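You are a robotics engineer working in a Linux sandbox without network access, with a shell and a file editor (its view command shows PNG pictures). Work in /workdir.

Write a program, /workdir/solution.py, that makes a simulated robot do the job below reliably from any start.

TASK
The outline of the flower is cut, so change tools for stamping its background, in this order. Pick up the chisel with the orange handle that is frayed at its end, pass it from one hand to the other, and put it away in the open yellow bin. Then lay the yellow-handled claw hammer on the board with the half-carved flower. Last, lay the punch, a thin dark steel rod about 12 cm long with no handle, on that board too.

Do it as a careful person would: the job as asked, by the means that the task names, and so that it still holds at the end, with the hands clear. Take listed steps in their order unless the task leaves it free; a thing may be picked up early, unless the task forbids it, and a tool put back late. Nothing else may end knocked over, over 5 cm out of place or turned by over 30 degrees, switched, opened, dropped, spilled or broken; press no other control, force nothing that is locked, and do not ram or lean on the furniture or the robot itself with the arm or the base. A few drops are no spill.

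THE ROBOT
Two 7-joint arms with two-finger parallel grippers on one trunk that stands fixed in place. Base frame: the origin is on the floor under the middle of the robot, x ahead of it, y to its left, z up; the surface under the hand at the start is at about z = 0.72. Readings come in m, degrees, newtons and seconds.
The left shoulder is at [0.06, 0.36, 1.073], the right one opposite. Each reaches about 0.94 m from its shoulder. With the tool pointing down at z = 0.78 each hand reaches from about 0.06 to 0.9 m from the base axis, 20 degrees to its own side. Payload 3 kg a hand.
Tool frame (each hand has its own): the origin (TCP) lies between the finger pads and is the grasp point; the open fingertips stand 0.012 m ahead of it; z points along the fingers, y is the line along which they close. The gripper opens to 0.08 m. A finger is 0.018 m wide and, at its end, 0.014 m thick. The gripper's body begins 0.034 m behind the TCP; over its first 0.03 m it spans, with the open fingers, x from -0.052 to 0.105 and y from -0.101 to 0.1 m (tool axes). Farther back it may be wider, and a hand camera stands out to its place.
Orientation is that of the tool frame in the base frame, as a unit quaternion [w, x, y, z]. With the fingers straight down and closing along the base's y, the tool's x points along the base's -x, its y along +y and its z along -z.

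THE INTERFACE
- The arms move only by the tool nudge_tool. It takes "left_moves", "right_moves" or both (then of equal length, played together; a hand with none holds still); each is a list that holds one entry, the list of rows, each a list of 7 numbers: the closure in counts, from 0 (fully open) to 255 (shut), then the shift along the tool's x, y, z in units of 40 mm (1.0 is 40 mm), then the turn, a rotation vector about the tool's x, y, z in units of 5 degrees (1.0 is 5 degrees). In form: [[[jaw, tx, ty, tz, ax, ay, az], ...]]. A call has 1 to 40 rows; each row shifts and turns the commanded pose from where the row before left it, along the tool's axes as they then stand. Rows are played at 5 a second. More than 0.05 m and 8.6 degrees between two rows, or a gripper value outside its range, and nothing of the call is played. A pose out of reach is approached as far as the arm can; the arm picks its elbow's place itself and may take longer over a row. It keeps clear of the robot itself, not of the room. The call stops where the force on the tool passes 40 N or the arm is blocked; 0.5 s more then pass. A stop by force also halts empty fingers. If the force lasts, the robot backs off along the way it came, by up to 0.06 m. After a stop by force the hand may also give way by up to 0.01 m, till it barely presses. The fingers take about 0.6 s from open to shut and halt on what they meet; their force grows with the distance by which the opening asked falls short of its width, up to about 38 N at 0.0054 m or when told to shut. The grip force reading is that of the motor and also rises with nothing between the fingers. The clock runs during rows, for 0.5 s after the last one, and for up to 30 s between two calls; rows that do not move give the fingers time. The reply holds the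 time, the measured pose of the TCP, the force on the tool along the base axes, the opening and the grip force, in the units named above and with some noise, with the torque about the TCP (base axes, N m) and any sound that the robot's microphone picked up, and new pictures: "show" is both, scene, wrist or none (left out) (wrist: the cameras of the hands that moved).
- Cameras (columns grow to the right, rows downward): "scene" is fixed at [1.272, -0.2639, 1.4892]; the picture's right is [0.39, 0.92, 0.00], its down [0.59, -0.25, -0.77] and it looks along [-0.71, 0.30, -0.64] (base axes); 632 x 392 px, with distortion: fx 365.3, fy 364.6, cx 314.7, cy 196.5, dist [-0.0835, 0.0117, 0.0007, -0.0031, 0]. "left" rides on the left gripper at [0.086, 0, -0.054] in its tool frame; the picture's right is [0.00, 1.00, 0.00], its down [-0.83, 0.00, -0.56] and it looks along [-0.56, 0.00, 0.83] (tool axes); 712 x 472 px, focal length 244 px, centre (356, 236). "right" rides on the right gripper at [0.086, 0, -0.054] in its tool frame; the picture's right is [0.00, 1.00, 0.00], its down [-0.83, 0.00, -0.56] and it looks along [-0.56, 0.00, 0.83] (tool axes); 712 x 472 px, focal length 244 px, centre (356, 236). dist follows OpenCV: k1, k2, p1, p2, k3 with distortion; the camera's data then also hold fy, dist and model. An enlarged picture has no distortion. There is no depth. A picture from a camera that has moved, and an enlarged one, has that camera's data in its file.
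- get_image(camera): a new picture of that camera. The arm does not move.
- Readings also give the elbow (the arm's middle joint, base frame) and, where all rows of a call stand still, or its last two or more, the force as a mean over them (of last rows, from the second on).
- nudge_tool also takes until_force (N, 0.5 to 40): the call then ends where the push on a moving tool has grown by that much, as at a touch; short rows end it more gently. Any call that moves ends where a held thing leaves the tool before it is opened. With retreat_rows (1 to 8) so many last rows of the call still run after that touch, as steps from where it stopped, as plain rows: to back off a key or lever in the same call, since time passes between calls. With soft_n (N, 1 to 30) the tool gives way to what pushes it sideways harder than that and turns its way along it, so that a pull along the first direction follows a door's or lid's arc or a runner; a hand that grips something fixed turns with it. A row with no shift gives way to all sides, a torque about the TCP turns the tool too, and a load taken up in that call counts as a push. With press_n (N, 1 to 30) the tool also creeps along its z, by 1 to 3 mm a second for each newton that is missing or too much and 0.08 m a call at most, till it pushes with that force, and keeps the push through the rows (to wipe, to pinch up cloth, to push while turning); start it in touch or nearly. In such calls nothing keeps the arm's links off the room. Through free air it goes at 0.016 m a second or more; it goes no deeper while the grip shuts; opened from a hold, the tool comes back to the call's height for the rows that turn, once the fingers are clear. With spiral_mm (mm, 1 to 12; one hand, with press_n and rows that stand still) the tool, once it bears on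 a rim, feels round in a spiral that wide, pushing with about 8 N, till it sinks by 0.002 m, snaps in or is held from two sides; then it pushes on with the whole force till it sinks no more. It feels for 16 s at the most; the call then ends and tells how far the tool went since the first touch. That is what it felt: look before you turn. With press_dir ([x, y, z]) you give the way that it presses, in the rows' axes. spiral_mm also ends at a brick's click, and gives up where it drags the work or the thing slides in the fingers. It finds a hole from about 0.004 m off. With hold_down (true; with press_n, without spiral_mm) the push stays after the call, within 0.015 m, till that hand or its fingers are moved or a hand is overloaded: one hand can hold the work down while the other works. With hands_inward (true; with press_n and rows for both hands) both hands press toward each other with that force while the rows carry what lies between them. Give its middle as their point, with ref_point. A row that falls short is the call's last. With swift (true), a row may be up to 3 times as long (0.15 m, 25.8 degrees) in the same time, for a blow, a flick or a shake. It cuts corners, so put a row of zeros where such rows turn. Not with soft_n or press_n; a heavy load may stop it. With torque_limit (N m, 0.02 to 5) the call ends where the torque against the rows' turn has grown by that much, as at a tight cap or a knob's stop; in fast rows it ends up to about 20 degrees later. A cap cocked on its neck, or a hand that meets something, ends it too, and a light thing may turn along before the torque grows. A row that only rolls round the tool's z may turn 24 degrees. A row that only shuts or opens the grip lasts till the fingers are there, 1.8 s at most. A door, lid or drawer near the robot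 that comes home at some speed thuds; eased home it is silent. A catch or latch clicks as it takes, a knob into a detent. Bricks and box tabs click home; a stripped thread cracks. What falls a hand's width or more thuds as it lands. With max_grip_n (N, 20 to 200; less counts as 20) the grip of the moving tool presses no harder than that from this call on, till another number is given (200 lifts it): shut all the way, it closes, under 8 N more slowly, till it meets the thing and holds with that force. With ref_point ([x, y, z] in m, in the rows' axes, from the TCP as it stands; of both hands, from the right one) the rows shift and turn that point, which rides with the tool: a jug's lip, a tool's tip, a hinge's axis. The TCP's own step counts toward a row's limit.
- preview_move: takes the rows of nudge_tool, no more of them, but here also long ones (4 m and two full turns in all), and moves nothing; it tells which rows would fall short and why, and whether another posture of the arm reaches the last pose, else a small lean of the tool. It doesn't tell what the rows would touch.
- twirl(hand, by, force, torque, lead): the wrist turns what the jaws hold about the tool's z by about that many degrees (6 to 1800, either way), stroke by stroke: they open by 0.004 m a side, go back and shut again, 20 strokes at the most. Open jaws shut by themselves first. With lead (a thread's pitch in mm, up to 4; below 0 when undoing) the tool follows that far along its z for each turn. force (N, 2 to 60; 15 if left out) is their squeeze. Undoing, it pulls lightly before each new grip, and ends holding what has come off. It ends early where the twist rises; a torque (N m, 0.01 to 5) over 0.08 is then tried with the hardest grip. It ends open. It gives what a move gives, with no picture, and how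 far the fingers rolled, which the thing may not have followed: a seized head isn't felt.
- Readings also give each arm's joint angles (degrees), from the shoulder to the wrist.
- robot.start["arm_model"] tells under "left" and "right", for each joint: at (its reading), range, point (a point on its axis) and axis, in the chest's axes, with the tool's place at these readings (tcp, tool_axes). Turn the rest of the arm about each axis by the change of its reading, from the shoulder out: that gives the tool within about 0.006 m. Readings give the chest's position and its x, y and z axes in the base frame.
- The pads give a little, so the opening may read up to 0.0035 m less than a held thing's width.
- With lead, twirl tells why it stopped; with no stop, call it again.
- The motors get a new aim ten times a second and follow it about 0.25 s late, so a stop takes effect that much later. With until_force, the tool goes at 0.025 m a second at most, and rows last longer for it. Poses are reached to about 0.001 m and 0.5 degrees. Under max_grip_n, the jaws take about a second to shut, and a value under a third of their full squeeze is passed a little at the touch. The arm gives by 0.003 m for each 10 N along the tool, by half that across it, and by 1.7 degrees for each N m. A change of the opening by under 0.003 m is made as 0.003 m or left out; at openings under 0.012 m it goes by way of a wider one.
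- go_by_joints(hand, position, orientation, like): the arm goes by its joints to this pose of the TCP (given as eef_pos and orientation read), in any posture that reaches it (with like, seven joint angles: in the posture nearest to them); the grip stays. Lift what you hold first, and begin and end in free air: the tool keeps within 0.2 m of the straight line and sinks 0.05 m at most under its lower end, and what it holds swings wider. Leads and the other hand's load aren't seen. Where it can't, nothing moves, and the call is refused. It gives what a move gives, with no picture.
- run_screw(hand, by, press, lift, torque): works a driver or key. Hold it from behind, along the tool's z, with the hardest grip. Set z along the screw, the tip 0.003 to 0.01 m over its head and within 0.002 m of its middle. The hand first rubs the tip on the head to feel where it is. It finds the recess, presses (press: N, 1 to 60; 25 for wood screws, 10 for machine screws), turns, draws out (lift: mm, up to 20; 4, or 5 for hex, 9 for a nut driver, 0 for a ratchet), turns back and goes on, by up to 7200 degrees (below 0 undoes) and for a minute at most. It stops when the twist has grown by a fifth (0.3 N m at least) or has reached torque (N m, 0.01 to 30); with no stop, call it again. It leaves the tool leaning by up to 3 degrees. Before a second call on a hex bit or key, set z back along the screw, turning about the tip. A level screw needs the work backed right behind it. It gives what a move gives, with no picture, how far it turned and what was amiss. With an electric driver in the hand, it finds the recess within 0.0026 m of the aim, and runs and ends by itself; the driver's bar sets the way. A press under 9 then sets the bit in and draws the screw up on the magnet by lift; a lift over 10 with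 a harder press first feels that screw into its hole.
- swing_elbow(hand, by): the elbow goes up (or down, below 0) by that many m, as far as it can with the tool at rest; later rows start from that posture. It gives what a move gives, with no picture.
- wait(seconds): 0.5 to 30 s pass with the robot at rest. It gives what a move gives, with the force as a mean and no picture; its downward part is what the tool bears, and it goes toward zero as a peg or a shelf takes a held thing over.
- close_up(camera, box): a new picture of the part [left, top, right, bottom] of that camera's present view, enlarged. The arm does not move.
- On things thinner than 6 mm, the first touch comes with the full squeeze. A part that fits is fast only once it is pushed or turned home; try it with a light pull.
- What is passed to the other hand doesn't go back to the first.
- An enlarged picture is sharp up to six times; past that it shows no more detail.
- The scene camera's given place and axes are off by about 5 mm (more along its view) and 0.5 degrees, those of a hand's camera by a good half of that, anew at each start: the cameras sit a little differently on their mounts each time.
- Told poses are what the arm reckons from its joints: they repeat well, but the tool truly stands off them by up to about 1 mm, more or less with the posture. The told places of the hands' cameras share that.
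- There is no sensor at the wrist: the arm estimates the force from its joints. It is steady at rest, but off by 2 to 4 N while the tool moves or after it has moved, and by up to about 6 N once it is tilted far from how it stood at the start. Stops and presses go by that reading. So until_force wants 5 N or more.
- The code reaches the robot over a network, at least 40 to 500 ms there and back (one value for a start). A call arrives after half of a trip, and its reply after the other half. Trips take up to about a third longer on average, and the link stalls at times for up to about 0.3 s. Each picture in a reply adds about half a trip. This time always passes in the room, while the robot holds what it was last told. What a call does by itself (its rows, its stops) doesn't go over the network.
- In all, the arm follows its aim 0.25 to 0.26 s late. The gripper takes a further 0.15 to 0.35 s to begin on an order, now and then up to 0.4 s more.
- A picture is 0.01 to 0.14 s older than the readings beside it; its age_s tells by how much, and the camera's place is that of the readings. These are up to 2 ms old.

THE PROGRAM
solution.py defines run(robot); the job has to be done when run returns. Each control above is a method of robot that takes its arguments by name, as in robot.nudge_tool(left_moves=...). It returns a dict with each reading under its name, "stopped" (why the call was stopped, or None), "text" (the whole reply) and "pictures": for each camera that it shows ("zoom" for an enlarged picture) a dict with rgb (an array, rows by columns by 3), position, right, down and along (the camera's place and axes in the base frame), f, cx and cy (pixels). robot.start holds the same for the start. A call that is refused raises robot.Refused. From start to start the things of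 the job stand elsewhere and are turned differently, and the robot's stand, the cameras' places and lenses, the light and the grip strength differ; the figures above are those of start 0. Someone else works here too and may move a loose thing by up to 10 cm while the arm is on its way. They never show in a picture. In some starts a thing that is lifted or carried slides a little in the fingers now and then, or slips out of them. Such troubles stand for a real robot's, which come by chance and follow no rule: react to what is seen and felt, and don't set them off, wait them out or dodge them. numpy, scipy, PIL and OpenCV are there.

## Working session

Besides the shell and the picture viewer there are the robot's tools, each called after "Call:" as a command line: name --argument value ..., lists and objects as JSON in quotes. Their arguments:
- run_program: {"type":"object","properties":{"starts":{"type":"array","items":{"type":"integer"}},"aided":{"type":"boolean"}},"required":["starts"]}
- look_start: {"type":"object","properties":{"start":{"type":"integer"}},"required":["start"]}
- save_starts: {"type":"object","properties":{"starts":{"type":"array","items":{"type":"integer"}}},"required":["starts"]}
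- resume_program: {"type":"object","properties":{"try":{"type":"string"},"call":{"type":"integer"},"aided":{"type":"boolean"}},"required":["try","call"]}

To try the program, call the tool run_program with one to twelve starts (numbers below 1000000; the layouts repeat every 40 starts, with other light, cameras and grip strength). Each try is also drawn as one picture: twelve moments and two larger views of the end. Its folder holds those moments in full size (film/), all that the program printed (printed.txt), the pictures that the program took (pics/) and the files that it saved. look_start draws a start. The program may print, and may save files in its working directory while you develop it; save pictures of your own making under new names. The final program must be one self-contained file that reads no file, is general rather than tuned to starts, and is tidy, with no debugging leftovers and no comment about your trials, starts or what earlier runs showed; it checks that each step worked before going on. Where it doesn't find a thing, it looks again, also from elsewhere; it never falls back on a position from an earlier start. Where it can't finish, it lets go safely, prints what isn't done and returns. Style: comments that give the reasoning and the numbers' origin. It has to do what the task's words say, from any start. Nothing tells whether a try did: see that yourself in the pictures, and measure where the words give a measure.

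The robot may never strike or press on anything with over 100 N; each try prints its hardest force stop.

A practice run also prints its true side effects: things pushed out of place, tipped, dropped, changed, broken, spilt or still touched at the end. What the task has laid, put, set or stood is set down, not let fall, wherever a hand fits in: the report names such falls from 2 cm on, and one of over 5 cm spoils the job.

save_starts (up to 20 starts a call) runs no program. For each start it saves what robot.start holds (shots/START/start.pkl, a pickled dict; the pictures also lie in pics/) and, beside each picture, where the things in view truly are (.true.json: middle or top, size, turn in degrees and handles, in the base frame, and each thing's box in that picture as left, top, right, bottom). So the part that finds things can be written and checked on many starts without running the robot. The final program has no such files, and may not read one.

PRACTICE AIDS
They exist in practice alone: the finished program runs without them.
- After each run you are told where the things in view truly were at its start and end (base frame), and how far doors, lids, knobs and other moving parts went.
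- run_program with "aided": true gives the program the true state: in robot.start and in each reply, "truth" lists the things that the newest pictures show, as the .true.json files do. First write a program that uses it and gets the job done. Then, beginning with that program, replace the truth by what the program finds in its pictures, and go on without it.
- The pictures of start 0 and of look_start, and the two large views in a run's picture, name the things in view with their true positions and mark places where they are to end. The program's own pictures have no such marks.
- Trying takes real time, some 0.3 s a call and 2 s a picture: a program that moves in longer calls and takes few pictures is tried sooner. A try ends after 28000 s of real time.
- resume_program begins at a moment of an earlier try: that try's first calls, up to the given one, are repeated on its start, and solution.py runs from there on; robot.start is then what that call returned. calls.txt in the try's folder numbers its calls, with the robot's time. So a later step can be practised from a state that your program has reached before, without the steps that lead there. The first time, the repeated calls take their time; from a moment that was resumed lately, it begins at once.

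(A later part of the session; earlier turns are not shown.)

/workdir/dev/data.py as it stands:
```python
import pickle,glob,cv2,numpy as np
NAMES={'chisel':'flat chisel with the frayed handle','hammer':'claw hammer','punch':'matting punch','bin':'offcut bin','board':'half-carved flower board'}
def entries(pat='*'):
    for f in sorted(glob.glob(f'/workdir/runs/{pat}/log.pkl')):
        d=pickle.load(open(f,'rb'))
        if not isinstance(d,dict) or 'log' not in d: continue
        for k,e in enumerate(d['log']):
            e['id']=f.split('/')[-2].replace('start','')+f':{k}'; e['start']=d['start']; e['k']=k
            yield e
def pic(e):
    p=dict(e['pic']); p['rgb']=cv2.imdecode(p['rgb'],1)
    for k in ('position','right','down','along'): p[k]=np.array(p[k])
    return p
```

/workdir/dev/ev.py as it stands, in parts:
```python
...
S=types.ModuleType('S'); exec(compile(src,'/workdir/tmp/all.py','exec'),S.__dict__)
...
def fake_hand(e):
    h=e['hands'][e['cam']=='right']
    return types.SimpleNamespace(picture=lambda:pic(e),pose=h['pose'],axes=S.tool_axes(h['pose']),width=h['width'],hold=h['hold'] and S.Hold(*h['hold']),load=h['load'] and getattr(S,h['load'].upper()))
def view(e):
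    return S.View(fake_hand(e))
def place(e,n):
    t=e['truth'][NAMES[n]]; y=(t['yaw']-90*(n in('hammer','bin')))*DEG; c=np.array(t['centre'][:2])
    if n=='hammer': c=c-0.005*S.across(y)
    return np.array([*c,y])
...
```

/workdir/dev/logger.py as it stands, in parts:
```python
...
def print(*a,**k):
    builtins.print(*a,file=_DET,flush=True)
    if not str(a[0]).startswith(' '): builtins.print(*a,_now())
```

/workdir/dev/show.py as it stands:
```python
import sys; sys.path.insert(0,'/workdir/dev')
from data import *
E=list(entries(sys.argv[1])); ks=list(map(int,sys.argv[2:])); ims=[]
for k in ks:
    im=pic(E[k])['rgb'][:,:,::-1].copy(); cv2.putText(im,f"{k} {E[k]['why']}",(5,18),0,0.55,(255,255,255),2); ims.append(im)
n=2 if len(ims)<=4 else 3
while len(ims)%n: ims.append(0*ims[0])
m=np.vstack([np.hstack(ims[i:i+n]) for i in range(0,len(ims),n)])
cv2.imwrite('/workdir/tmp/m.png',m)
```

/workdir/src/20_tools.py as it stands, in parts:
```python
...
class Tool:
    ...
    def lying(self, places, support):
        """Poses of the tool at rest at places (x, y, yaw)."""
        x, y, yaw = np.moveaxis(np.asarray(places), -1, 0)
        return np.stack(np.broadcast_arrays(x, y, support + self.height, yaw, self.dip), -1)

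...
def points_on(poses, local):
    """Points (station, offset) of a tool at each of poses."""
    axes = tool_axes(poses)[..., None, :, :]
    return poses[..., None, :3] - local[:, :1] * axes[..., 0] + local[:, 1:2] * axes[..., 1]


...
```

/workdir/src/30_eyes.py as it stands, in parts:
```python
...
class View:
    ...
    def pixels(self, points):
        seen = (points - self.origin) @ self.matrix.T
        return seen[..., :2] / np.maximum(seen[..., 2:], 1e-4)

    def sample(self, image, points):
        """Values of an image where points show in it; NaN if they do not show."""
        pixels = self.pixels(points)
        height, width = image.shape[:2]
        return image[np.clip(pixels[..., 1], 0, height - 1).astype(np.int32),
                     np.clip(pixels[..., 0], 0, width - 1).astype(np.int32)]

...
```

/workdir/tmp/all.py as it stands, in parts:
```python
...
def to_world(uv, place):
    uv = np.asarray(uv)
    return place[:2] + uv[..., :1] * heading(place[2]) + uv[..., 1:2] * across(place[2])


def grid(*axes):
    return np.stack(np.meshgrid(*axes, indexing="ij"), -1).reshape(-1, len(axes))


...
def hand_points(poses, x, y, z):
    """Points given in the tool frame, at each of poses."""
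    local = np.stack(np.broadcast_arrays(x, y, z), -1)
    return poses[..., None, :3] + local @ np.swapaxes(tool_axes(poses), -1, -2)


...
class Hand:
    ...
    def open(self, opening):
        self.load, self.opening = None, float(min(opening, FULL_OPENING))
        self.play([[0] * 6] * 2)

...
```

```bash
cd /workdir && sed -n 315,335p src/60_job.py; head -40 runs/026_start89/detail.txt | cut -c1-260; python3 dev/show.py 026_start89 0 1 2 3
```

```text
            hand.hold = hold._replace(station=hold.station + slid)
            way = self.plan.bin_ways(hand, hand.hold)[0][index]
            way[:, 3] = hand.pose[3]
        if len(way) > 2:
            hand.feel(*way[1:-1], force=14)
        if hand.feel(way[-1], force=12, creep=0.006) and hand.pose[2] > way[-1, 2] + 0.004:
            hand.failed.append(way[-1])
            hand.go(at_height(hand.pose, way[0, 2]))
            raise Setback("the chisel met something on its way into the bin")
        hand.open(hand.width + 0.02)
        self.leads[CHISEL] = [self.plan.bin[:2]]
        hand.go(raised(hand.pose, 0.1))

    def is_stowed(self, found):
        """Whether the chisel is in the bin, with no blade sticking out that could be taken."""
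        pose, view = found
        return self.in_bin(pose) and not self.plan.grips(self.taker, CHISEL, pose, BY_BLADE,
                                                         clutter_around(view, CHISEL, pose))

    def stow_chisel(self):
        """Once it has been passed, only the taking hand may pick the chisel up again."""
  find_box bin [0.574 0.272 2.126] err [ 3.1 -1.8 -0.2] t=13 pic 3
  find_box board [0.534 0.7   1.569] err [840.1 385.5  22.9] t=13 pic 3
  tool_fits chisel [ 0.778 -0.282  0.734] dip 3 s0.46 f0.53 | [ 0.76  -0.294  0.824] dip -75 s0.32 f0.47 err [-6.5  0.8  0.6] true z 0.734 t=47 pic 5
  hover right [ 0.786 -0.32   0.739] yaw 102 pitch 15 cost 1.4 st -0.04 depth 0.0030 open 0.051 t=63 pic 5
  confirm chisel OK s0.48 shown 1.00 d [11.4 -3.8] -0.7 err [ 4.9 -2.9 -0.1] t=63 pic 6
  confirm chisel OK s0.48 shown 0.88 d [ 5.1 -0. ] -0.6 err [ 9.9 -2.9 -0.7] t=64 pic 7
  feel right False dz 0.0004 z 0.7393 F [ 1.4 -1.7  1.8] {'creep': 0.005} t=69 pic 7
  shut right 0.0288 t=70 pic 7
   inhand right chisel off [0.004 0.    0.001] tilt 15 exp 3 w 0.0288 t=72
  station_by_butt -0.040 -> -0.045 t=72 pic 8
   inhand right chisel off [ 0.01  -0.     0.002] tilt 90 exp 90 w 0.0288 t=87
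  station_by_butt -0.045 -> -0.045 t=87 pic 9
  feel left False dz -0.0001 z 1.0021 F [-0.8  0.9 -0.9] {} t=90 pic 9
  shut left 0.0055 t=93 pic 9
   inhand left chisel off [ 0.    -0.001  0.01 ] tilt 91 exp 90 w 0.003 t=104
  find_box bin [0.58  0.267 2.135] err [-4.1 -4.   0.3] t=104 pic 10
  feel left True dz 0.0320 z 0.9215 F [ 0.4 -0.1 -1. ] {'creep': 0.04} t=114 pic 10
  feel left False dz -0.0001 z 0.8892 F [-0.1  3.4 -1.3] {'force': 14} t=121 pic 10
  feel left False dz 0.0001 z 0.8136 F [-0.5 -0.1  0.8] {'force': 12, 'creep': 0.006} t=127 pic 10
   MOVED flat chisel with the frayed handle [0.526, 0.315, 0.966] 22.0 -> [0.593, 0.276, 0.736] -45.0 164
  tool_fits chisel [0.594 0.28  0.738] dip 3 s0.66 f0.81 | [0.532 0.342 0.738] dip 3 s0.29 f0.68 err [-1.8  3.7  0.5] true z 0.736 t=136 pic 12
  find_box bin [0.575 0.271 2.136] err [ 1.1 -2.4  0.4] t=136 pic 12
  tool_fits hammer [0.905 0.089 0.734] dip 0 s0.68 f0.88 | [0.905 0.089 0.734] dip 0 s0.68 f0.89 err [6.9 1.2 0.1] true z 0.734 t=148 pic 14
  hover left [0.826 0.072 0.737] yaw -168 pitch 16 cost 1.4 st -0.08 depth 0.0030 open 0.051 t=158 pic 14
  confirm hammer OK s0.61 shown 0.71 d [-10.5  -2.9] -1.1 err [-3.5 -1.8 -1. ] t=158 pic 15
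  confirm hammer OK s0.69 shown 0.51 d [-0.6 -0.4] 1.0 err [-4.1 -2.2  0.1] t=160 pic 16
  feel left False dz 0.0003 z 0.7372 F [1.  2.8 1.1] {'creep': 0.005} t=165 pic 16
  shut left 0.0278 t=166 pic 16
   inhand left hammer off [-0.006 -0.005 -0.047] tilt 47 exp 0 w 0.0272 t=180
  find_box board None  t=180 pic 17
  feel left True dz 0.0417 z 0.7616 F [ 1.7  1.4 -7. ] {'force': 12, 'creep': 0.049} t=188 pic 17
   MOVED claw hammer [0.541, 0.734, 0.886] -2.0 -> [0.515, 1.198, 0.014] 9.0 179
  find_box board None  t=194 pic 18
  confirm hammer NO s0.09 shown 0.73 d [-102.1   -7. ] -5.7 err [377.5 -42.  -14.5] t=194 pic 18
  tool_fits hammer [0.92  0.667 0.734] dip 0 s0.26 fnan | [0.904 0.519 0.734] dip 0 s0.23 fnan err [587.9 321.9 -95.8] true z 0.014 t=198 pic 20
  tool_fits hammer [0.809 0.216 0.734] dip 0 s0.24 fnan | [0.491 0.344 0.738] dip 0 s0.21 f0.34 err [1015.6  141.4   -8.4] true z 0.014 t=208 pic 22
  tool_fits hammer [0.775 0.585 0.734] dip 0 s0.26 f-0.06 | [0.996 0.583 0.734] dip 0 s0.21 f-0.06 err [645.7 165.5  84.1] true z 0.014 t=218 pic 24
  tool_fits hammer [0.457 0.165 0.734] dip 0 s0.20 fnan | [0.571 0.098 0.734] dip 0 s0.20 fnan err [1011.2 -213.9   36.5] true z 0.014 t=229 pic 26
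  tool_fits hammer [0.872 0.457 0.734] dip 0 s0.25 f0.18 | [ 0.64  -0.041  0.734] dip 0 s0.20 fnan err [787.9 242.  -98.8] true z 0.014 t=240 pic 28
  tool_fits hammer [0.82  0.487 0.734] dip 0 s0.27 fnan | [ 0.774 -0.025  0.734] dip 0 s0.19 fnan err [750.2 194.6 170.3] true z 0.014 t=251 pic 30
```

View /workdir/tmp/m.png

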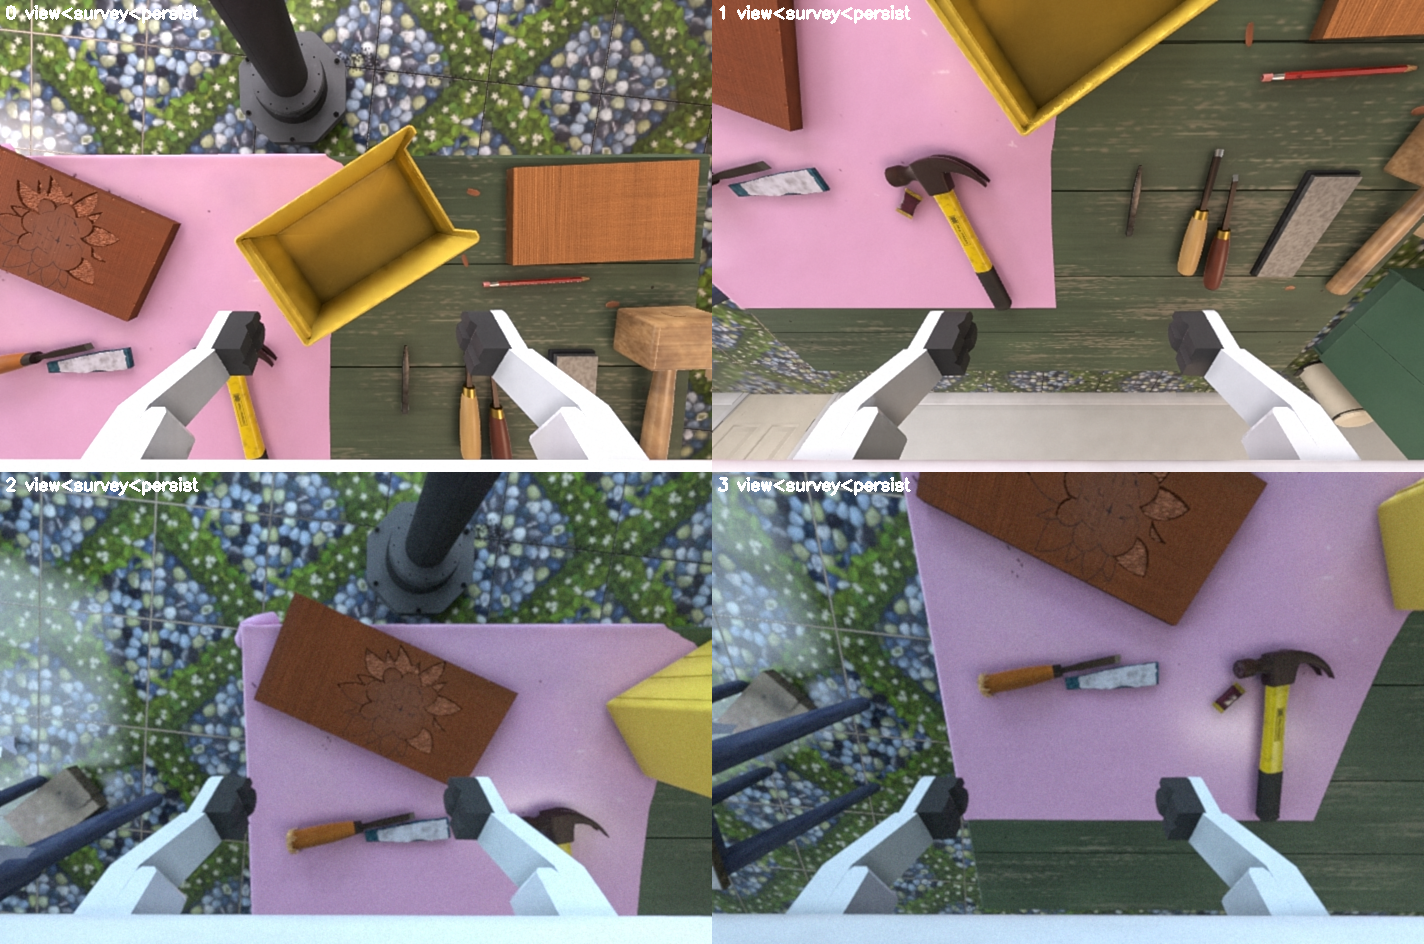

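```bash
cd /workdir && ls runs | tail -80 | tr '\n' ' '; cat > tmp/wb.py <<'EOF'
import sys; sys.path.insert(0,'/workdir/dev')
from ev import *
import pickle
rows=[]
def med(v,pts):
    c=v.sample(v.colour,pts); c=c[np.isfinite(c[:,0])]
    return np.median(c,0) if len(c)>0.6*len(pts) else np.full(3,np.nan)
for pat in ('019*','021*','023*','024*','026*'):
    for e in entries(pat):
        if e['k']>3: continue
        v=view(e); rgb=pic(e)['rgb'].astype(np.float32)
        L=np.log(cv2.GaussianBlur(rgb,(0,0),0.8)+8); col=np.dstack([L[...,0]-L[...,1],L[...,1]-L[...,2],L[...,1]])
        # patches: body strip, finger flank (grey), black pad
        body=np.median(col[455:468,150:560].reshape(-1,3),0)
        sat=(rgb[455:468,150:560].max(-1)>250).mean()
        fl=np.median(np.vstack([col[385:400,160:190].reshape(-1,3),col[385:400,522:552].reshape(-1,3)]),0)
        pad=np.median(np.vstack([col[325:345,228:245].reshape(-1,3),col[325:345,467:484].reshape(-1,3)]),0)
        b=place(e,'board'); uv=S.grid([-0.16,-0.14,-0.12,0.12,0.14,0.16],np.linspace(-0.07,0.07,8))
        board=med(v,np.column_stack([S.to_world(uv,b),np.full(len(uv),0.738)]))
        def on(tool,name,a,b_):
            pl=place(e,name); pose=tool.lying(pl,0.72)
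            return med(v,S.points_on(pose,S.grid(np.linspace(a,b_,12),[-0.004,0,0.004])))
        rows.append((e['id'],e['cam'],body,fl,pad,board,on(S.CHISEL,'chisel',-0.075,-0.015),on(S.HAMMER,'hammer',-0.08,-0.02),on(S.HAMMER,'hammer',0.075,0.13),sat))
pickle.dump(rows,open('tmp/wb.pkl','wb'))
for r in rows:
    if r[0].endswith((':0',':2')): print(r[0],r[1][0],*r[2:7],round(r[-1],1))
EOF
python3 tmp/wb.py
```

```text
010_start1 011_start1 012_start1 013_start0 014_start10 014_start12 014_start13 014_start3 014_start4 014_start7 015_start0 015_start10 015_start12 015_start3 016_start10 017_start10 018_start45 018_start46 019_start48 019_start49 019_start51 019_start54 019_start55 019_start56 019_start57 019_start58 019_start59 019_start60 019_start61 019_start62 020_start57 021_start101 021_start63 021_start64 021_start65 021_start66 021_start67 021_start68 021_start69 021_start70 021_start74 021_start76 021_start79 022_start63 022_start64 023_start107 023_start45 023_start51 023_start57 023_start58 023_start59 023_start61 023_start62 023_start67 023_start76 024_start147 024_start71 024_start72 024_start80 024_start81 024_start82 024_start83 024_start84 024_start87 024_start90 024_start92 024_start93 025_start82 026_start73 026_start75 026_start77 026_start78 026_start80 026_start84 026_start85 026_start86 026_start87 026_start88 026_start89 026_start93 019_48:0 l [ 0.01 -0.    5.45] [0.01 0.   5.04] [ 0.03 -0.01  4.27] [nan nan nan] [nan nan nan] 0.0
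019_48:2 r [-0.   -0.05  5.21] [-0.01 -0.05  4.89] [ 0.01 -0.04  3.9 ] [0.57 0.39 3.9 ] [0.52 0.69 4.14] 0.0
019_49:0 l [ 0.02 -0.02  5.25] [ 0.02 -0.02  4.89] [ 0.04 -0.    3.73] [nan nan nan] [nan nan nan] 0.0
019_49:2 r [0.07 0.01 5.48] [0.05 0.01 5.28] [0.08 0.02 4.16] [0.64 0.46 4.1 ] [0.58 0.73 4.41] 0.3
019_51:0 l [ 0.01 -0.    5.44] [-0.   -0.01  5.28] [0.02 0.01 4.12] [nan nan nan] [nan nan nan] 0.0
019_51:2 r [ 0.01 -0.    5.51] [-0.   -0.01  5.51] [0.02 0.01 4.28] [0.58 0.44 4.14] [nan nan nan] 0.0
019_54:0 l [ 0.01 -0.04  5.48] [ 0.   -0.05  5.25] [ 0.03 -0.04  4.26] [nan nan nan] [nan nan nan] 0.2
019_54:2 r [-0.02 -0.02  5.43] [-0.04 -0.03  5.18] [-0.01 -0.02  4.26] [0.56 0.45 4.09] [0.5  0.66 4.44] 0.0
019_55:0 l [ 0.03 -0.01  5.52] [ 0.02 -0.01  5.12] [0.04 0.01 4.33] [0.55 0.37 4.32] [nan nan nan] 0.4
019_55:2 r [-0.04  0.21  4.65] [ 0.   -0.01  5.5 ] [ 0.04 -0.01  4.44] [0.59 0.43 4.33] [0.53 0.66 4.58] 0.0
019_56:0 l [ 0.02 -0.01  5.36] [ 0.01 -0.01  5.2 ] [0.04 0.   4.23] [0.57 0.37 4.15] [0.51 0.49 4.28] 0.0
019_56:2 r [0.02 0.02 5.48] [0.01 0.02 5.13] [0.03 0.04 4.29] [0.6  0.47 4.11] [0.53 0.73 4.36] 0.0
019_57:0 l [0.05 0.02 5.39] [0.04 0.01 5.25] [0.07 0.03 4.11] [0.58 0.38 4.1 ] [nan nan nan] 0.0
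019_57:2 r [0.02 0.05 4.62] [ 0.02 -0.02  5.15] [ 0.06 -0.03  4.26] [0.61 0.43 4.17] [0.54 0.65 4.35] 0.0
019_58:0 l [0.02 0.   5.47] [ 0.01 -0.    5.26] [0.03 0.01 4.27] [nan nan nan] [nan nan nan] 0.0
019_58:2 r [ 0.04 -0.    5.39] [ 0.03 -0.01  5.19] [0.05 0.   3.9 ] [0.62 0.46 3.97] [0.55 0.68 4.14] 0.0
019_59:0 l [0.09 0.04 5.44] [0.09 0.03 5.07] [0.1  0.04 4.22] [nan nan nan] [nan nan nan] 0.5
019_59:2 r [-0.03 -0.05  5.45] [-0.04 -0.06  5.24] [-0.02 -0.05  4.01] [0.55 0.41 3.99] [0.49 0.66 4.31] 0.0
019_60:0 l [-0.   -0.03  5.53] [-0.02 -0.05  5.26] [ 0.01 -0.04  4.34] [0.57 0.36 4.28] [nan nan nan] 0.6
019_60:2 r [-0.01 -0.02  5.53] [-0.02 -0.03  5.22] [ 0.   -0.02  4.32] [0.57 0.42 4.1 ] [0.51 0.69 4.45] 0.5
019_61:0 l [ 0.02 -0.01  5.55] [ 0.01 -0.01  5.34] [ 0.03 -0.01  4.34] [nan nan nan] [nan nan nan] 0.7
019_61:2 r [-0.01 -0.04  5.48] [-0.02 -0.05  5.17] [ 0.01 -0.05  4.29] [0.57 0.4  4.17] [0.51 0.69 4.48] 0.1
019_62:0 l [-0.   -0.02  5.5 ] [-0.01 -0.02  5.26] [ 0.01 -0.01  4.16] [nan nan nan] [nan nan nan] 0.2
019_62:2 r [ 0.   -0.03  5.48] [-0.01 -0.03  5.14] [ 0.01 -0.02  4.23] [0.55 0.39 4.08] [0.51 0.64 4.21] 0.3
021_101:0 l [-0.02 -0.02  5.51] [-0.03 -0.03  5.19] [-0.02 -0.03  4.31] [nan nan nan] [nan nan nan] 0.0
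021_101:2 r [-0.   -0.02  5.4 ] [-0.02 -0.04  5.15] [ 0.02 -0.02  4.09] [0.58 0.44 4.08] [0.52 0.72 4.4 ] 0.0
021_63:0 l [-0.02 -0.03  5.42] [-0.04 -0.03  5.37] [-0.02 -0.05  4.28] [nan nan nan] [nan nan nan] 0.0
021_63:2 r [-0.04 -0.05  5.45] [-0.06 -0.06  5.12] [-0.04 -0.05  4.24] [0.54 0.4  4.1 ] [0.48 0.69 4.41] 0.0
021_64:0 l [0.05 0.03 4.88] [0.02 0.01 5.29] [0.06 0.01 4.22] [nan nan nan] [nan nan nan] 0.0
021_64:2 r [ 0.04 -0.02  5.39] [ 0.03 -0.02  5.12] [ 0.05 -0.01  4.21] [0.62 0.44 4.07] [0.57 0.74 4.34] 0.0
021_65:0 l [0.06 0.22 4.63] [ 0.02 -0.    5.39] [0.06 0.   4.29] [nan nan nan] [nan nan nan] 0.0
021_65:2 r [0.03 0.   5.53] [ 0.02 -0.    5.32] [0.06 0.   4.37] [0.61 0.46 4.17] [0.56 0.71 4.53] 0.9
021_66:0 l [-0.01 -0.    5.57] [-0.01 -0.02  5.54] [-0.   -0.02  4.19] [nan nan nan] [nan nan nan] 1.0
021_66:2 r [ 0.03 -0.02  5.33] [ 0.01 -0.03  5.05] [ 0.04 -0.01  4.06] [0.6  0.41 3.96] [0.53 0.66 4.21] 0.0
021_67:0 l [ 0.04 -0.01  5.44] [ 0.02 -0.01  5.17] [ 0.05 -0.    4.15] [nan nan nan] [nan nan nan] 0.0
021_67:2 r [-0.   -0.01  5.54] [-0.02 -0.02  5.29] [ 0.   -0.01  4.34] [0.57 0.44 4.19] [0.53 0.72 4.49] 0.5
021_68:0 l [-0.   -0.    5.57] [-0.01 -0.02  5.4 ] [ 0.01 -0.03  4.4 ] [nan nan nan] [nan nan nan] 1.0
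021_68:2 r [ 0.03 -0.06  5.44] [ 0.02 -0.07  5.07] [ 0.04 -0.06  4.24] [0.61 0.39 4.07] [0.54 0.62 4.41] 0.0
021_69:0 l [-0.01 -0.03  5.54] [-0.02 -0.02  5.13] [-0.   -0.03  4.37] [nan nan nan] [nan nan nan] 0.9
021_69:2 r [0.   0.   5.57] [ 0.   -0.02  5.32] [ 0.02 -0.01  4.49] [0.57 0.42 4.3 ] [0.51 0.63 4.57] 1.0
021_70:0 l [-0.  -0.   5.3] [-0.02 -0.01  5.04] [0.01 0.01 4.11] [nan nan nan] [nan nan nan] 0.0
021_70:2 r [0.1  0.04 5.36] [0.09 0.03 5.  ] [0.11 0.05 4.15] [0.68 0.52 3.92] [0.61 0.73 4.23] 0.0
021_74:0 l [-0.   -0.    5.57] [-0.02 -0.03  5.31] [-0.   -0.02  4.3 ] [0.49 0.25 4.5 ] [nan nan nan] 0.8
021_74:2 r [ 0.03 -0.01  5.5 ] [ 0.02 -0.02  5.12] [ 0.05 -0.01  4.27] [0.61 0.43 4.12] [0.56 0.73 4.41] 0.2
021_76:0 l [ 0.01 -0.02  5.46] [ 0.   -0.03  5.2 ] [ 0.03 -0.02  4.25] [0.56 0.36 4.23] [nan nan nan] 0.0
021_76:2 r [-0.02 -0.04  5.28] [-0.04 -0.05  5.09] [-0.02 -0.04  4.04] [0.57 0.42 3.88] [0.51 0.71 4.19] 0.0
021_79:0 l [ 0.   -0.    5.57] [-0.04 -0.03  5.42] [-0.03 -0.03  4.48] [0.53 0.37 4.43] [nan nan nan] 1.0
021_79:2 r [0.05 0.01 5.41] [0.03 0.   5.14] [0.05 0.02 4.21] [0.63 0.48 4.  ] [0.56 0.72 4.36] 0.0
023_107:0 l [ 0.03 -0.01  5.37] [ 0.02 -0.02  5.05] [ 0.04 -0.01  4.11] [nan nan nan] [nan nan nan] 0.0
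023_107:2 r [ 0.01 -0.03  5.51] [ 0.   -0.03  5.1 ] [ 0.02 -0.03  4.25] [0.58 0.42 4.15] [0.53 0.72 4.46] 0.0
023_45:0 l [ 0.01 -0.03  5.5 ] [ 0.   -0.03  5.33] [ 0.03 -0.02  4.3 ] [nan nan nan] [nan nan nan] 0.2
023_45:2 r [-0.   -0.    5.57] [-0.01 -0.01  5.29] [-0.01 -0.    4.38] [0.56 0.44 4.19] [0.5  0.66 4.57] 1.0
023_51:0 l [ 0.01 -0.    5.46] [-0.   -0.01  5.31] [0.02 0.01 4.15] [nan nan nan] [nan nan nan] 0.0
023_51:2 r [ 0.01 -0.    5.51] [-0.   -0.01  5.5 ] [0.02 0.01 4.27] [0.58 0.44 4.14] [nan nan nan] 0.0
023_57:0 l [0.05 0.02 5.39] [0.04 0.01 5.24] [0.07 0.03 4.11] [0.59 0.38 4.09] [nan nan nan] 0.0
023_57:2 r [0.02 0.05 4.62] [ 0.02 -0.03  5.14] [ 0.06 -0.02  4.25] [0.61 0.43 4.18] [0.54 0.65 4.34] 0.0
023_58:0 l [0.02 0.   5.46] [ 0.01 -0.    5.18] [0.03 0.01 4.26] [nan nan nan] [nan nan nan] 0.0
023_58:2 r [ 0.04 -0.    5.4 ] [ 0.03 -0.01  5.17] [0.05 0.   3.9 ] [0.62 0.46 3.98] [0.54 0.69 4.16] 0.0
023_59:0 l [0.09 0.04 5.44] [0.09 0.03 5.07] [0.1  0.04 4.21] [nan nan nan] [nan nan nan] 0.5
023_59:2 r [-0.03 -0.05  5.44] [-0.04 -0.06  5.24] [-0.02 -0.04  4.  ] [0.55 0.41 4.  ] [0.49 0.65 4.32] 0.0
023_61:0 l [ 0.02 -0.01  5.54] [ 0.02 -0.01  5.27] [ 0.03 -0.01  4.36] [nan nan nan] [nan nan nan] 0.8
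023_61:2 r [-0.01 -0.04  5.48] [-0.02 -0.05  5.15] [ 0.01 -0.04  4.28] [0.57 0.4  4.16] [0.51 0.69 4.47] 0.1
023_62:0 l [-0.   -0.02  5.51] [-0.01 -0.01  5.28] [ 0.01 -0.01  4.17] [nan nan nan] [nan nan nan] 0.2
023_62:2 r [ 0.   -0.03  5.47] [-0.01 -0.03  5.14] [ 0.01 -0.02  4.22] [0.56 0.39 4.07] [0.51 0.64 4.22] 0.2
023_67:0 l [ 0.04 -0.01  5.44] [ 0.02 -0.01  5.09] [ 0.05 -0.    4.15] [nan nan nan] [nan nan nan] 0.0
023_67:2 r [-0.   -0.01  5.54] [-0.02 -0.02  5.29] [ 0.01 -0.01  4.34] [0.57 0.43 4.19] [0.53 0.72 4.49] 0.5
023_76:0 l [ 0.01 -0.02  5.46] [ 0.   -0.03  5.18] [ 0.03 -0.02  4.27] [0.56 0.36 4.24] [nan nan nan] 0.0
023_76:2 r [-0.02 -0.04  5.28] [-0.04 -0.05  5.1 ] [-0.02 -0.04  4.04] [0.57 0.43 3.88] [0.51 0.7  4.2 ] 0.0
024_147:0 l [-0.01 -0.03  5.43] [-0.02 -0.03  5.03] [ 0.   -0.04  4.17] [nan nan nan] [nan nan nan] 0.0
024_147:2 r [ 0.01 -0.04  5.34] [-0.01 -0.05  4.99] [ 0.02 -0.03  4.05] [0.59 0.42 3.98] [0.53 0.73 4.26] 0.0
024_71:0 l [ 0.   -0.    5.57] [ 0.   -0.    5.18] [ 0.02 -0.01  4.39] [nan nan nan] [nan nan nan] 1.0
024_71:2 r [ 0.05 -0.01  5.49] [ 0.03 -0.02  5.32] [ 0.06 -0.01  4.39] [0.63 0.44 4.2 ] [0.55 0.66 4.6 ] 0.4
024_72:0 l [0.05 0.02 5.  ] [0.04 0.01 5.38] [0.07 0.02 4.38] [nan nan nan] [nan nan nan] 0.2
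024_72:2 r [ 0.03 -0.01  5.51] [ 0.01 -0.01  5.18] [0.04 0.   4.3 ] [0.61 0.47 4.13] [0.55 0.72 4.45] 0.0
024_80:0 l [ 0.02 -0.02  5.54] [ 0.01 -0.03  5.34] [ 0.03 -0.02  4.31] [nan nan nan] [nan nan nan] 0.9
024_80:2 r [ 0.02 -0.02  5.46] [ 0.   -0.03  5.43] [ 0.03 -0.02  4.02] [0.58 0.43 4.1 ] [0.52 0.69 4.4 ] 0.0
024_81:0 l [0.03 0.23 4.45] [ 0.02 -0.01  5.27] [ 0.04 -0.    4.24] [nan nan nan] [nan nan nan] 0.0
024_81:2 r [0.05 0.01 5.44] [0.04 0.   5.06] [0.06 0.02 4.17] [0.62 0.46 4.03] [nan nan nan] 0.0
024_82:0 l [ 0.02 -0.02  5.44] [-0.   -0.03  5.21] [ 0.02 -0.01  4.23] [nan nan nan] [nan nan nan] 0.0
024_82:2 r [-0.   -0.04  5.35] [-0.02 -0.05  5.06] [ 0.   -0.04  4.13] [0.57 0.4  3.97] [0.51 0.67 4.26] 0.0
024_83:0 l [0.01 0.23 4.62] [ 0.   -0.02  5.41] [ 0.03 -0.01  4.44] [0.56 0.37 4.31] [nan nan nan] 0.0
024_83:2 r [ 0.04 -0.    5.43] [ 0.02 -0.01  5.09] [ 0.05 -0.    4.21] [0.62 0.46 4.  ] [0.55 0.7  4.35] 0.0
024_84:0 l [ 0.04 -0.02  5.4 ] [ 0.03 -0.02  5.05] [ 0.05 -0.    4.07] [0.59 0.4  4.13] [nan nan nan] 0.0
024_84:2 r [-0.05  0.23  4.3 ] [-0.   -0.02  5.21] [ 0.03 -0.    4.27] [0.59 0.45 4.11] [0.53 0.68 4.45] 0.0
024_87:0 l [ 0.02 -0.01  5.5 ] [ 0.01 -0.01  5.12] [0.04 0.   4.12] [nan nan nan] [nan nan nan] 0.0
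024_87:2 r [ 0.04 -0.02  5.46] [ 0.03 -0.03  5.11] [ 0.05 -0.01  4.19] [0.62 0.44 4.01] [nan nan nan] 0.0
024_90:0 l [ 0.01 -0.02  5.33] [-0.01 -0.03  5.3 ] [ 0.01 -0.01  4.03] [nan nan nan] [nan nan nan] 0.0
024_90:2 r [ 0.01 -0.    5.45] [-0.   -0.01  5.08] [0.03 0.   4.2 ] [0.59 0.46 4.06] [0.54 0.75 4.4 ] 0.0
024_92:0 l [-0.01 -0.03  5.41] [-0.03 -0.03  5.44] [-0.01 -0.01  4.  ] [nan nan nan] [nan nan nan] 0.0
024_92:2 r [0.07 0.02 5.27] [0.05 0.02 4.94] [0.08 0.04 4.07] [0.65 0.5  3.86] [0.58 0.75 4.19] 0.0
024_93:0 l [-0.03 -0.05  5.36] [-0.04 -0.05  4.96] [-0.03 -0.04  4.07] [nan nan nan] [nan nan nan] 0.0
024_93:2 r [ 0.3  -0.16  4.9 ] [-0.01 -0.03  5.2 ] [ 0.01 -0.01  4.24] [0.58 0.43 4.06] [0.52 0.68 4.4 ] 0.0
026_73:0 l [-0.02 -0.03  5.42] [-0.04 -0.04  5.31] [-0.01 -0.03  4.29] [0.51 0.33 4.23] [nan nan nan] 0.0
026_73:2 r [ 0.05 -0.02  4.97] [ 0.01 -0.02  5.25] [ 0.04 -0.03  4.32] [0.61 0.44 4.13] [0.54 0.68 4.47] 0.0
026_75:0 l [ 0.01 -0.02  5.43] [-0.   -0.03  5.18] [ 0.02 -0.02  4.17] [0.53 0.31 4.15] [nan nan nan] 0.0
026_75:2 r [-0.02 -0.04  5.44] [-0.03 -0.05  5.04] [-0.   -0.04  4.07] [0.56 0.42 4.  ] [0.51 0.72 4.34] 0.0
026_77:0 l [ 0.03 -0.04  5.44] [ 0.01 -0.04  5.42] [ 0.04 -0.02  4.16] [0.58 0.35 4.13] [nan nan nan] 0.0
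026_77:2 r [ 0.01 -0.    5.55] [ 0.01 -0.01  5.15] [0.05 0.01 4.23] [0.59 0.45 4.15] [0.53 0.7  4.5 ] 0.9
026_78:0 l [ 0.02 -0.02  5.44] [ 0.01 -0.02  5.13] [ 0.04 -0.01  4.12] [0.58 0.37 4.2 ] [nan nan nan] 0.0
026_78:2 r [ 0.06 -0.01  5.34] [ 0.05 -0.01  5.36] [0.07 0.01 3.95] [0.65 0.48 3.97] [0.58 0.73 4.25] 0.0
026_80:0 l [ 0.02 -0.02  5.54] [ 0.   -0.03  5.35] [ 0.03 -0.02  4.32] [nan nan nan] [nan nan nan] 0.8
026_80:2 r [ 0.02 -0.02  5.45] [ 0.   -0.03  5.42] [ 0.03 -0.02  3.93] [0.58 0.43 4.1 ] [0.52 0.69 4.39] 0.0
026_84:0 l [ 0.04 -0.02  5.41] [ 0.03 -0.02  5.05] [0.05 0.   4.07] [0.6  0.4  4.13] [nan nan nan] 0.0
026_84:2 r [-0.05  0.23  4.3 ] [-0.   -0.02  5.24] [ 0.03 -0.    4.28] [0.59 0.46 4.12] [0.52 0.65 4.46] 0.0
026_85:0 l [-0.01 -0.04  5.47] [-0.02 -0.04  5.45] [-0.   -0.03  4.22] [nan nan nan] [nan nan nan] 0.3
026_85:2 r [ 0.   -0.03  5.36] [-0.02 -0.04  5.03] [ 0.01 -0.03  4.17] [0.58 0.43 3.99] [0.52 0.66 4.19] 0.0
026_86:0 l [ 0.03 -0.    5.49] [ 0.01 -0.01  5.48] [0.04 0.   4.33] [nan nan nan] [nan nan nan] 0.0
026_86:2 r [ 0.   -0.    5.57] [ 0.03 -0.02  5.39] [ 0.04 -0.02  4.4 ] [0.6  0.42 4.25] [0.54 0.64 4.47] 0.7
026_87:0 l [ 0.02 -0.01  5.51] [ 0.02 -0.01  5.13] [0.04 0.   4.12] [nan nan nan] [nan nan nan] 0.1
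026_87:2 r [ 0.04 -0.02  5.45] [ 0.03 -0.03  5.1 ] [ 0.05 -0.01  4.19] [0.62 0.44 4.01] [nan nan nan] 0.0
026_88:0 l [ 0.01 -0.02  5.37] [-0.   -0.03  5.09] [ 0.02 -0.    4.07] [nan nan nan] [nan nan nan] 0.0
026_88:2 r [ 0.01 -0.02  5.51] [-0.01 -0.03  5.33] [ 0.02 -0.02  4.37] [0.57 0.41 4.27] [0.52 0.72 4.53] 0.3
026_89:0 l [ 0.   -0.    5.56] [ 0.01 -0.03  5.47] [ 0.03 -0.03  4.44] [nan nan nan] [nan nan nan] 0.6
026_89:2 r [-0.13 -0.01  5.56] [-0.14 -0.11  5.15] [-0.12 -0.11  4.25] [0.44 0.34 4.17] [0.39 0.61 4.47] 1.0
026_93:0 l [-0.03 -0.05  5.36] [-0.05 -0.05  5.05] [-0.03 -0.04  4.07] [nan nan nan] [nan nan nan] 0.0
026_93:2 r [ 0.3  -0.16  4.9 ] [-0.01 -0.03  5.19] [ 0.02 -0.01  4.23] [0.58 0.43 4.06] [0.52 0.66 4.4 ] 0.0
```

```bash
cd /workdir && cp -r src tmp/src_v4 && cat > tmp/wb2.py <<'EOF'
import sys; sys.path.insert(0,'/workdir/dev')
from ev import *
for pat in ('026_start89','026_start93','026_start78'):
  for e in entries(pat):
    if e['k']>26: continue
    v=view(e); h=fake_hand(e); rgb=pic(e)['rgb'].astype(np.float32)
    x,side,y,z=S.grid([0.009],[-1,1],np.linspace(0.003,0.011,5),np.linspace(-0.004,0.008,7)).T
    pts=S.hand_points(h.pose,x,side*(h.width/2+y),z)
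    c=np.median(v.sample(cv2.GaussianBlur(rgb,(0,0),0.8),pts),0); L=np.log(c)
    print(e['id'],e['cam'],e['why'][:30],round(h.width,3),c,np.round([L[0]-L[1],L[1]-L[2]],3))
    if e['id']=='026_89:2':
        im=rgb.astype(np.uint8)[:,:,::-1].copy()
        for q in v.pixels(pts).astype(int): im[q[1],q[0]]=(0,255,255)
        cv2.imwrite('tmp/m.png',cv2.resize(im[280:400,180:540],None,fx=3,fy=3,interpolation=0))
EOF
python3 tmp/wb2.py; grep -c "find_box board None" runs/026*/detail.txt; grep "find_box board None" runs/026_start{84,87,73,75,77,78}/detail.txt
```

```text
026_89:0 left view<survey<persist 0.08 [87.39 85.9  85.69] [0.02 0.  ]
026_89:1 left view<survey<persist 0.08 [83.23 79.16 79.47] [ 0.05 -0.  ]
026_89:2 right view<survey<persist 0.08 [59.39 69.44 78.24] [-0.16 -0.12]
026_89:3 right view<survey<persist 0.08 [55.08 63.54 72.69] [-0.14 -0.14]
026_89:4 right view<two_views<search 0.08 [56.99 65.29 74.54] [-0.14 -0.13]
026_89:5 right two_views<search<locate 0.08 [58.26 66.17 75.53] [-0.13 -0.13]
026_89:6 right pick<stow_chisel<persist 0.051 [72.89 81.58 92.07] [-0.11 -0.12]
026_89:7 right pick<stow_chisel<persist 0.051 [77.26 85.24 96.44] [-0.1  -0.12]
026_89:8 right station_by_butt<new<stow_chise 0.029 [67.06 70.46 75.49] [-0.05 -0.07]
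026_89:9 right station_by_butt<new<hand_over 0.029 [39.46 33.19 42.31] [ 0.17 -0.24]
026_89:10 left put_in_bin<stow_chisel<persist 0.003 [72.79 66.25 65.98] [0.09 0.  ]
026_89:11 left view<two_views<search 0.08 [79.33 75.53 75.56] [ 0.05 -0.  ]
026_89:12 left two_views<search<stow_chisel 0.08 [79.49 75.72 75.4 ] [0.05 0.  ]
026_89:13 left view<two_views<search 0.08 [73.23 67.76 69.18] [ 0.08 -0.02]
026_89:14 left two_views<search<locate 0.08 [84.37 79.91 79.12] [0.05 0.01]
026_89:15 left pick<lay<persist 0.051 [66.35 56.2  54.87] [0.17 0.02]
026_89:16 left pick<lay<persist 0.051 [64.13 53.09 51.89] [0.19 0.02]
026_89:17 left lay<persist<work 0.027 [70.98 65.08 62.94] [0.09 0.03]
026_89:18 left view<look_at_board<new 0.08 [90.1  85.88 86.91] [ 0.05 -0.01]
026_89:19 left view<two_views<search 0.08 [94.01 89.74 90.81] [ 0.05 -0.01]
026_89:20 left two_views<search<locate 0.08 [88.09 84.08 85.96] [ 0.05 -0.02]
026_89:21 left view<two_views<search 0.08 [92.26 88.11 88.  ] [0.05 0.  ]
026_89:22 left two_views<search<locate 0.08 [81.33 77.39 77.31] [0.05 0.  ]
026_89:23 left view<two_views<search 0.08 [89.11 84.83 85.34] [ 0.05 -0.01]
026_89:24 left two_views<search<locate 0.08 [95.49 91.59 92.25] [ 0.04 -0.01]
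026_89:25 left view<two_views<search 0.08 [79.14 72.84 74.03] [ 0.08 -0.02]
026_89:26 left two_views<search<locate 0.08 [105.64  92.38  93.15] [ 0.13 -0.01]
026_93:0 left view<survey<persist 0.08 [56.85 58.69 61.18] [-0.03 -0.04]
026_93:1 left view<survey<persist 0.08 [60.04 60.11 63.19] [-0.   -0.05]
026_93:2 right view<survey<persist 0.08 [64.32 63.57 64.21] [ 0.01 -0.01]
026_93:3 right view<survey<persist 0.08 [63.05 60.74 61.26] [ 0.04 -0.01]
026_93:4 right view<two_views<search 0.08 [59.59 58.5  59.2 ] [ 0.02 -0.01]
026_93:5 right two_views<search<locate 0.08 [72.64 71.54 73.48] [ 0.01 -0.03]
026_93:6 right pick<stow_chisel<persist 0.051 [65.3  63.15 63.92] [ 0.03 -0.01]
026_93:7 right pick<stow_chisel<persist 0.051 [65.27 62.36 63.37] [ 0.05 -0.02]
026_93:8 right station_by_butt<new<stow_chise 0.029 [93.55 68.01 56.5 ] [0.32 0.19]
026_93:9 right station_by_butt<new<hand_over 0.029 [53.28 34.83 32.34] [0.43 0.07]
026_93:10 left put_in_bin<stow_chisel<persist 0.003 [56.43 58.26 61.4 ] [-0.03 -0.05]
026_93:11 left view<two_views<search 0.08 [58.76 60.51 63.56] [-0.03 -0.05]
026_93:12 left two_views<search<stow_chisel 0.08 [56.7  58.58 61.52] [-0.03 -0.05]
026_93:13 left view<two_views<search 0.08 [56.82 56.06 59.61] [ 0.01 -0.06]
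026_93:14 left two_views<search<locate 0.08 [56.24 55.05 59.13] [ 0.02 -0.07]
026_93:15 left pick<lay<persist 0.051 [58.81 56.19 60.44] [ 0.05 -0.07]
026_93:16 left pick<lay<persist 0.051 [55.19 53.42 56.89] [ 0.03 -0.06]
026_93:17 left lay<persist<work 0.028 [63.35 58.86 59.64] [ 0.07 -0.01]
026_93:18 right view<look_at_board<new 0.08 [69.   67.22 67.67] [ 0.03 -0.01]
026_93:19 right view<two_views<search 0.08 [77.48 73.29 73.92] [ 0.06 -0.01]
026_93:20 right two_views<search<locate 0.08 [69.09 67.25 66.61] [0.03 0.01]
026_93:21 right view<two_views<search 0.08 [68.01 66.02 67.1 ] [ 0.03 -0.02]
026_93:22 right two_views<search<locate 0.08 [75.22 73.16 73.99] [ 0.03 -0.01]
026_93:23 right view<two_views<search 0.08 [77.58 74.91 75.4 ] [ 0.04 -0.01]
026_93:24 right two_views<search<locate 0.08 [80.29 75.95 76.3 ] [ 0.06 -0.  ]
026_93:25 right view<two_views<search 0.08 [76.35 69.31 69.45] [ 0.1 -0. ]
026_93:26 right two_views<search<locate 0.08 [82.52 77.74 77.9 ] [ 0.06 -0.  ]
026_78:0 left view<survey<persist 0.08 [63.7  61.66 63.14] [ 0.03 -0.02]
026_78:1 left view<survey<persist 0.08 [70.71 66.51 67.64] [ 0.06 -0.02]
026_78:2 right view<survey<persist 0.08 [117.   110.6  111.51] [ 0.06 -0.01]
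026_78:3 right view<survey<persist 0.08 [106.23  97.71  98.28] [ 0.08 -0.01]
026_78:4 right view<two_views<search 0.08 [159.09 151.05 153.18] [ 0.05 -0.01]
026_78:5 right two_views<search<locate 0.08 [111.57 104.71 104.41] [0.06 0.  ]
026_78:6 right pick<stow_chisel<persist 0.051 [82.19 75.25 75.59] [ 0.09 -0.  ]
026_78:7 right pick<stow_chisel<persist 0.051 [93.37 83.83 83.85] [ 0.11 -0.  ]
026_78:8 right station_by_butt<new<stow_chise 0.029 [78.55 69.22 68.48] [0.13 0.01]
026_78:9 right station_by_butt<new<hand_over 0.029 [46.85 29.76 34.55] [ 0.45 -0.15]
026_78:10 left put_in_bin<stow_chisel<persist 0.003 [65.14 62.75 64.64] [ 0.04 -0.03]
026_78:11 left view<two_views<search 0.08 [59.38 57.43 58.54] [ 0.03 -0.02]
026_78:12 left two_views<search<stow_chisel 0.08 [63.72 60.97 62.08] [ 0.04 -0.02]
026_78:13 left view<two_views<search 0.08 [50.91 47.49 44.5 ] [0.07 0.06]
026_78:14 left two_views<search<locate 0.08 [51.58 47.59 44.65] [0.08 0.06]
026_78:15 left pick<lay<persist 0.051 [51.24 45.45 43.46] [0.12 0.05]
026_78:16 left pick<lay<persist 0.051 [50.48 42.71 42.  ] [0.17 0.02]
026_78:17 left lay<persist<work 0.028 [82.26 77.15 76.35] [0.06 0.01]
026_78:18 right view<look_at_board<new 0.08 [101.39  94.95  95.35] [ 0.07 -0.  ]
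026_78:19 left view<two_views<search 0.08 [64.69 59.34 59.91] [ 0.09 -0.01]
026_78:20 left two_views<search<locate 0.08 [64.71 60.71 60.3 ] [0.06 0.01]
026_78:21 left pick<lay<persist 0.033 [45.33 40.18 35.3 ] [0.12 0.13]
026_78:22 left pick<lay<persist 0.033 [43.96 38.84 33.63] [0.12 0.14]
026_78:23 left lay<persist<work 0.01 [45.91 38.03 35.88] [0.19 0.06]
026_78:24 right view<look_at_board<new 0.08 [123.69 115.24 115.89] [ 0.07 -0.01]
runs/026_start73/detail.txt:0
runs/026_start75/detail.txt:0
runs/026_start77/detail.txt:0
runs/026_start78/detail.txt:0
runs/026_start80/detail.txt:1
runs/026_start84/detail.txt:0
runs/026_start85/detail.txt:0
runs/026_start86/detail.txt:0
runs/026_start87/detail.txt:0
runs/026_start88/detail.txt:0
runs/026_start89/detail.txt:2
runs/026_start93/detail.txt:0
```

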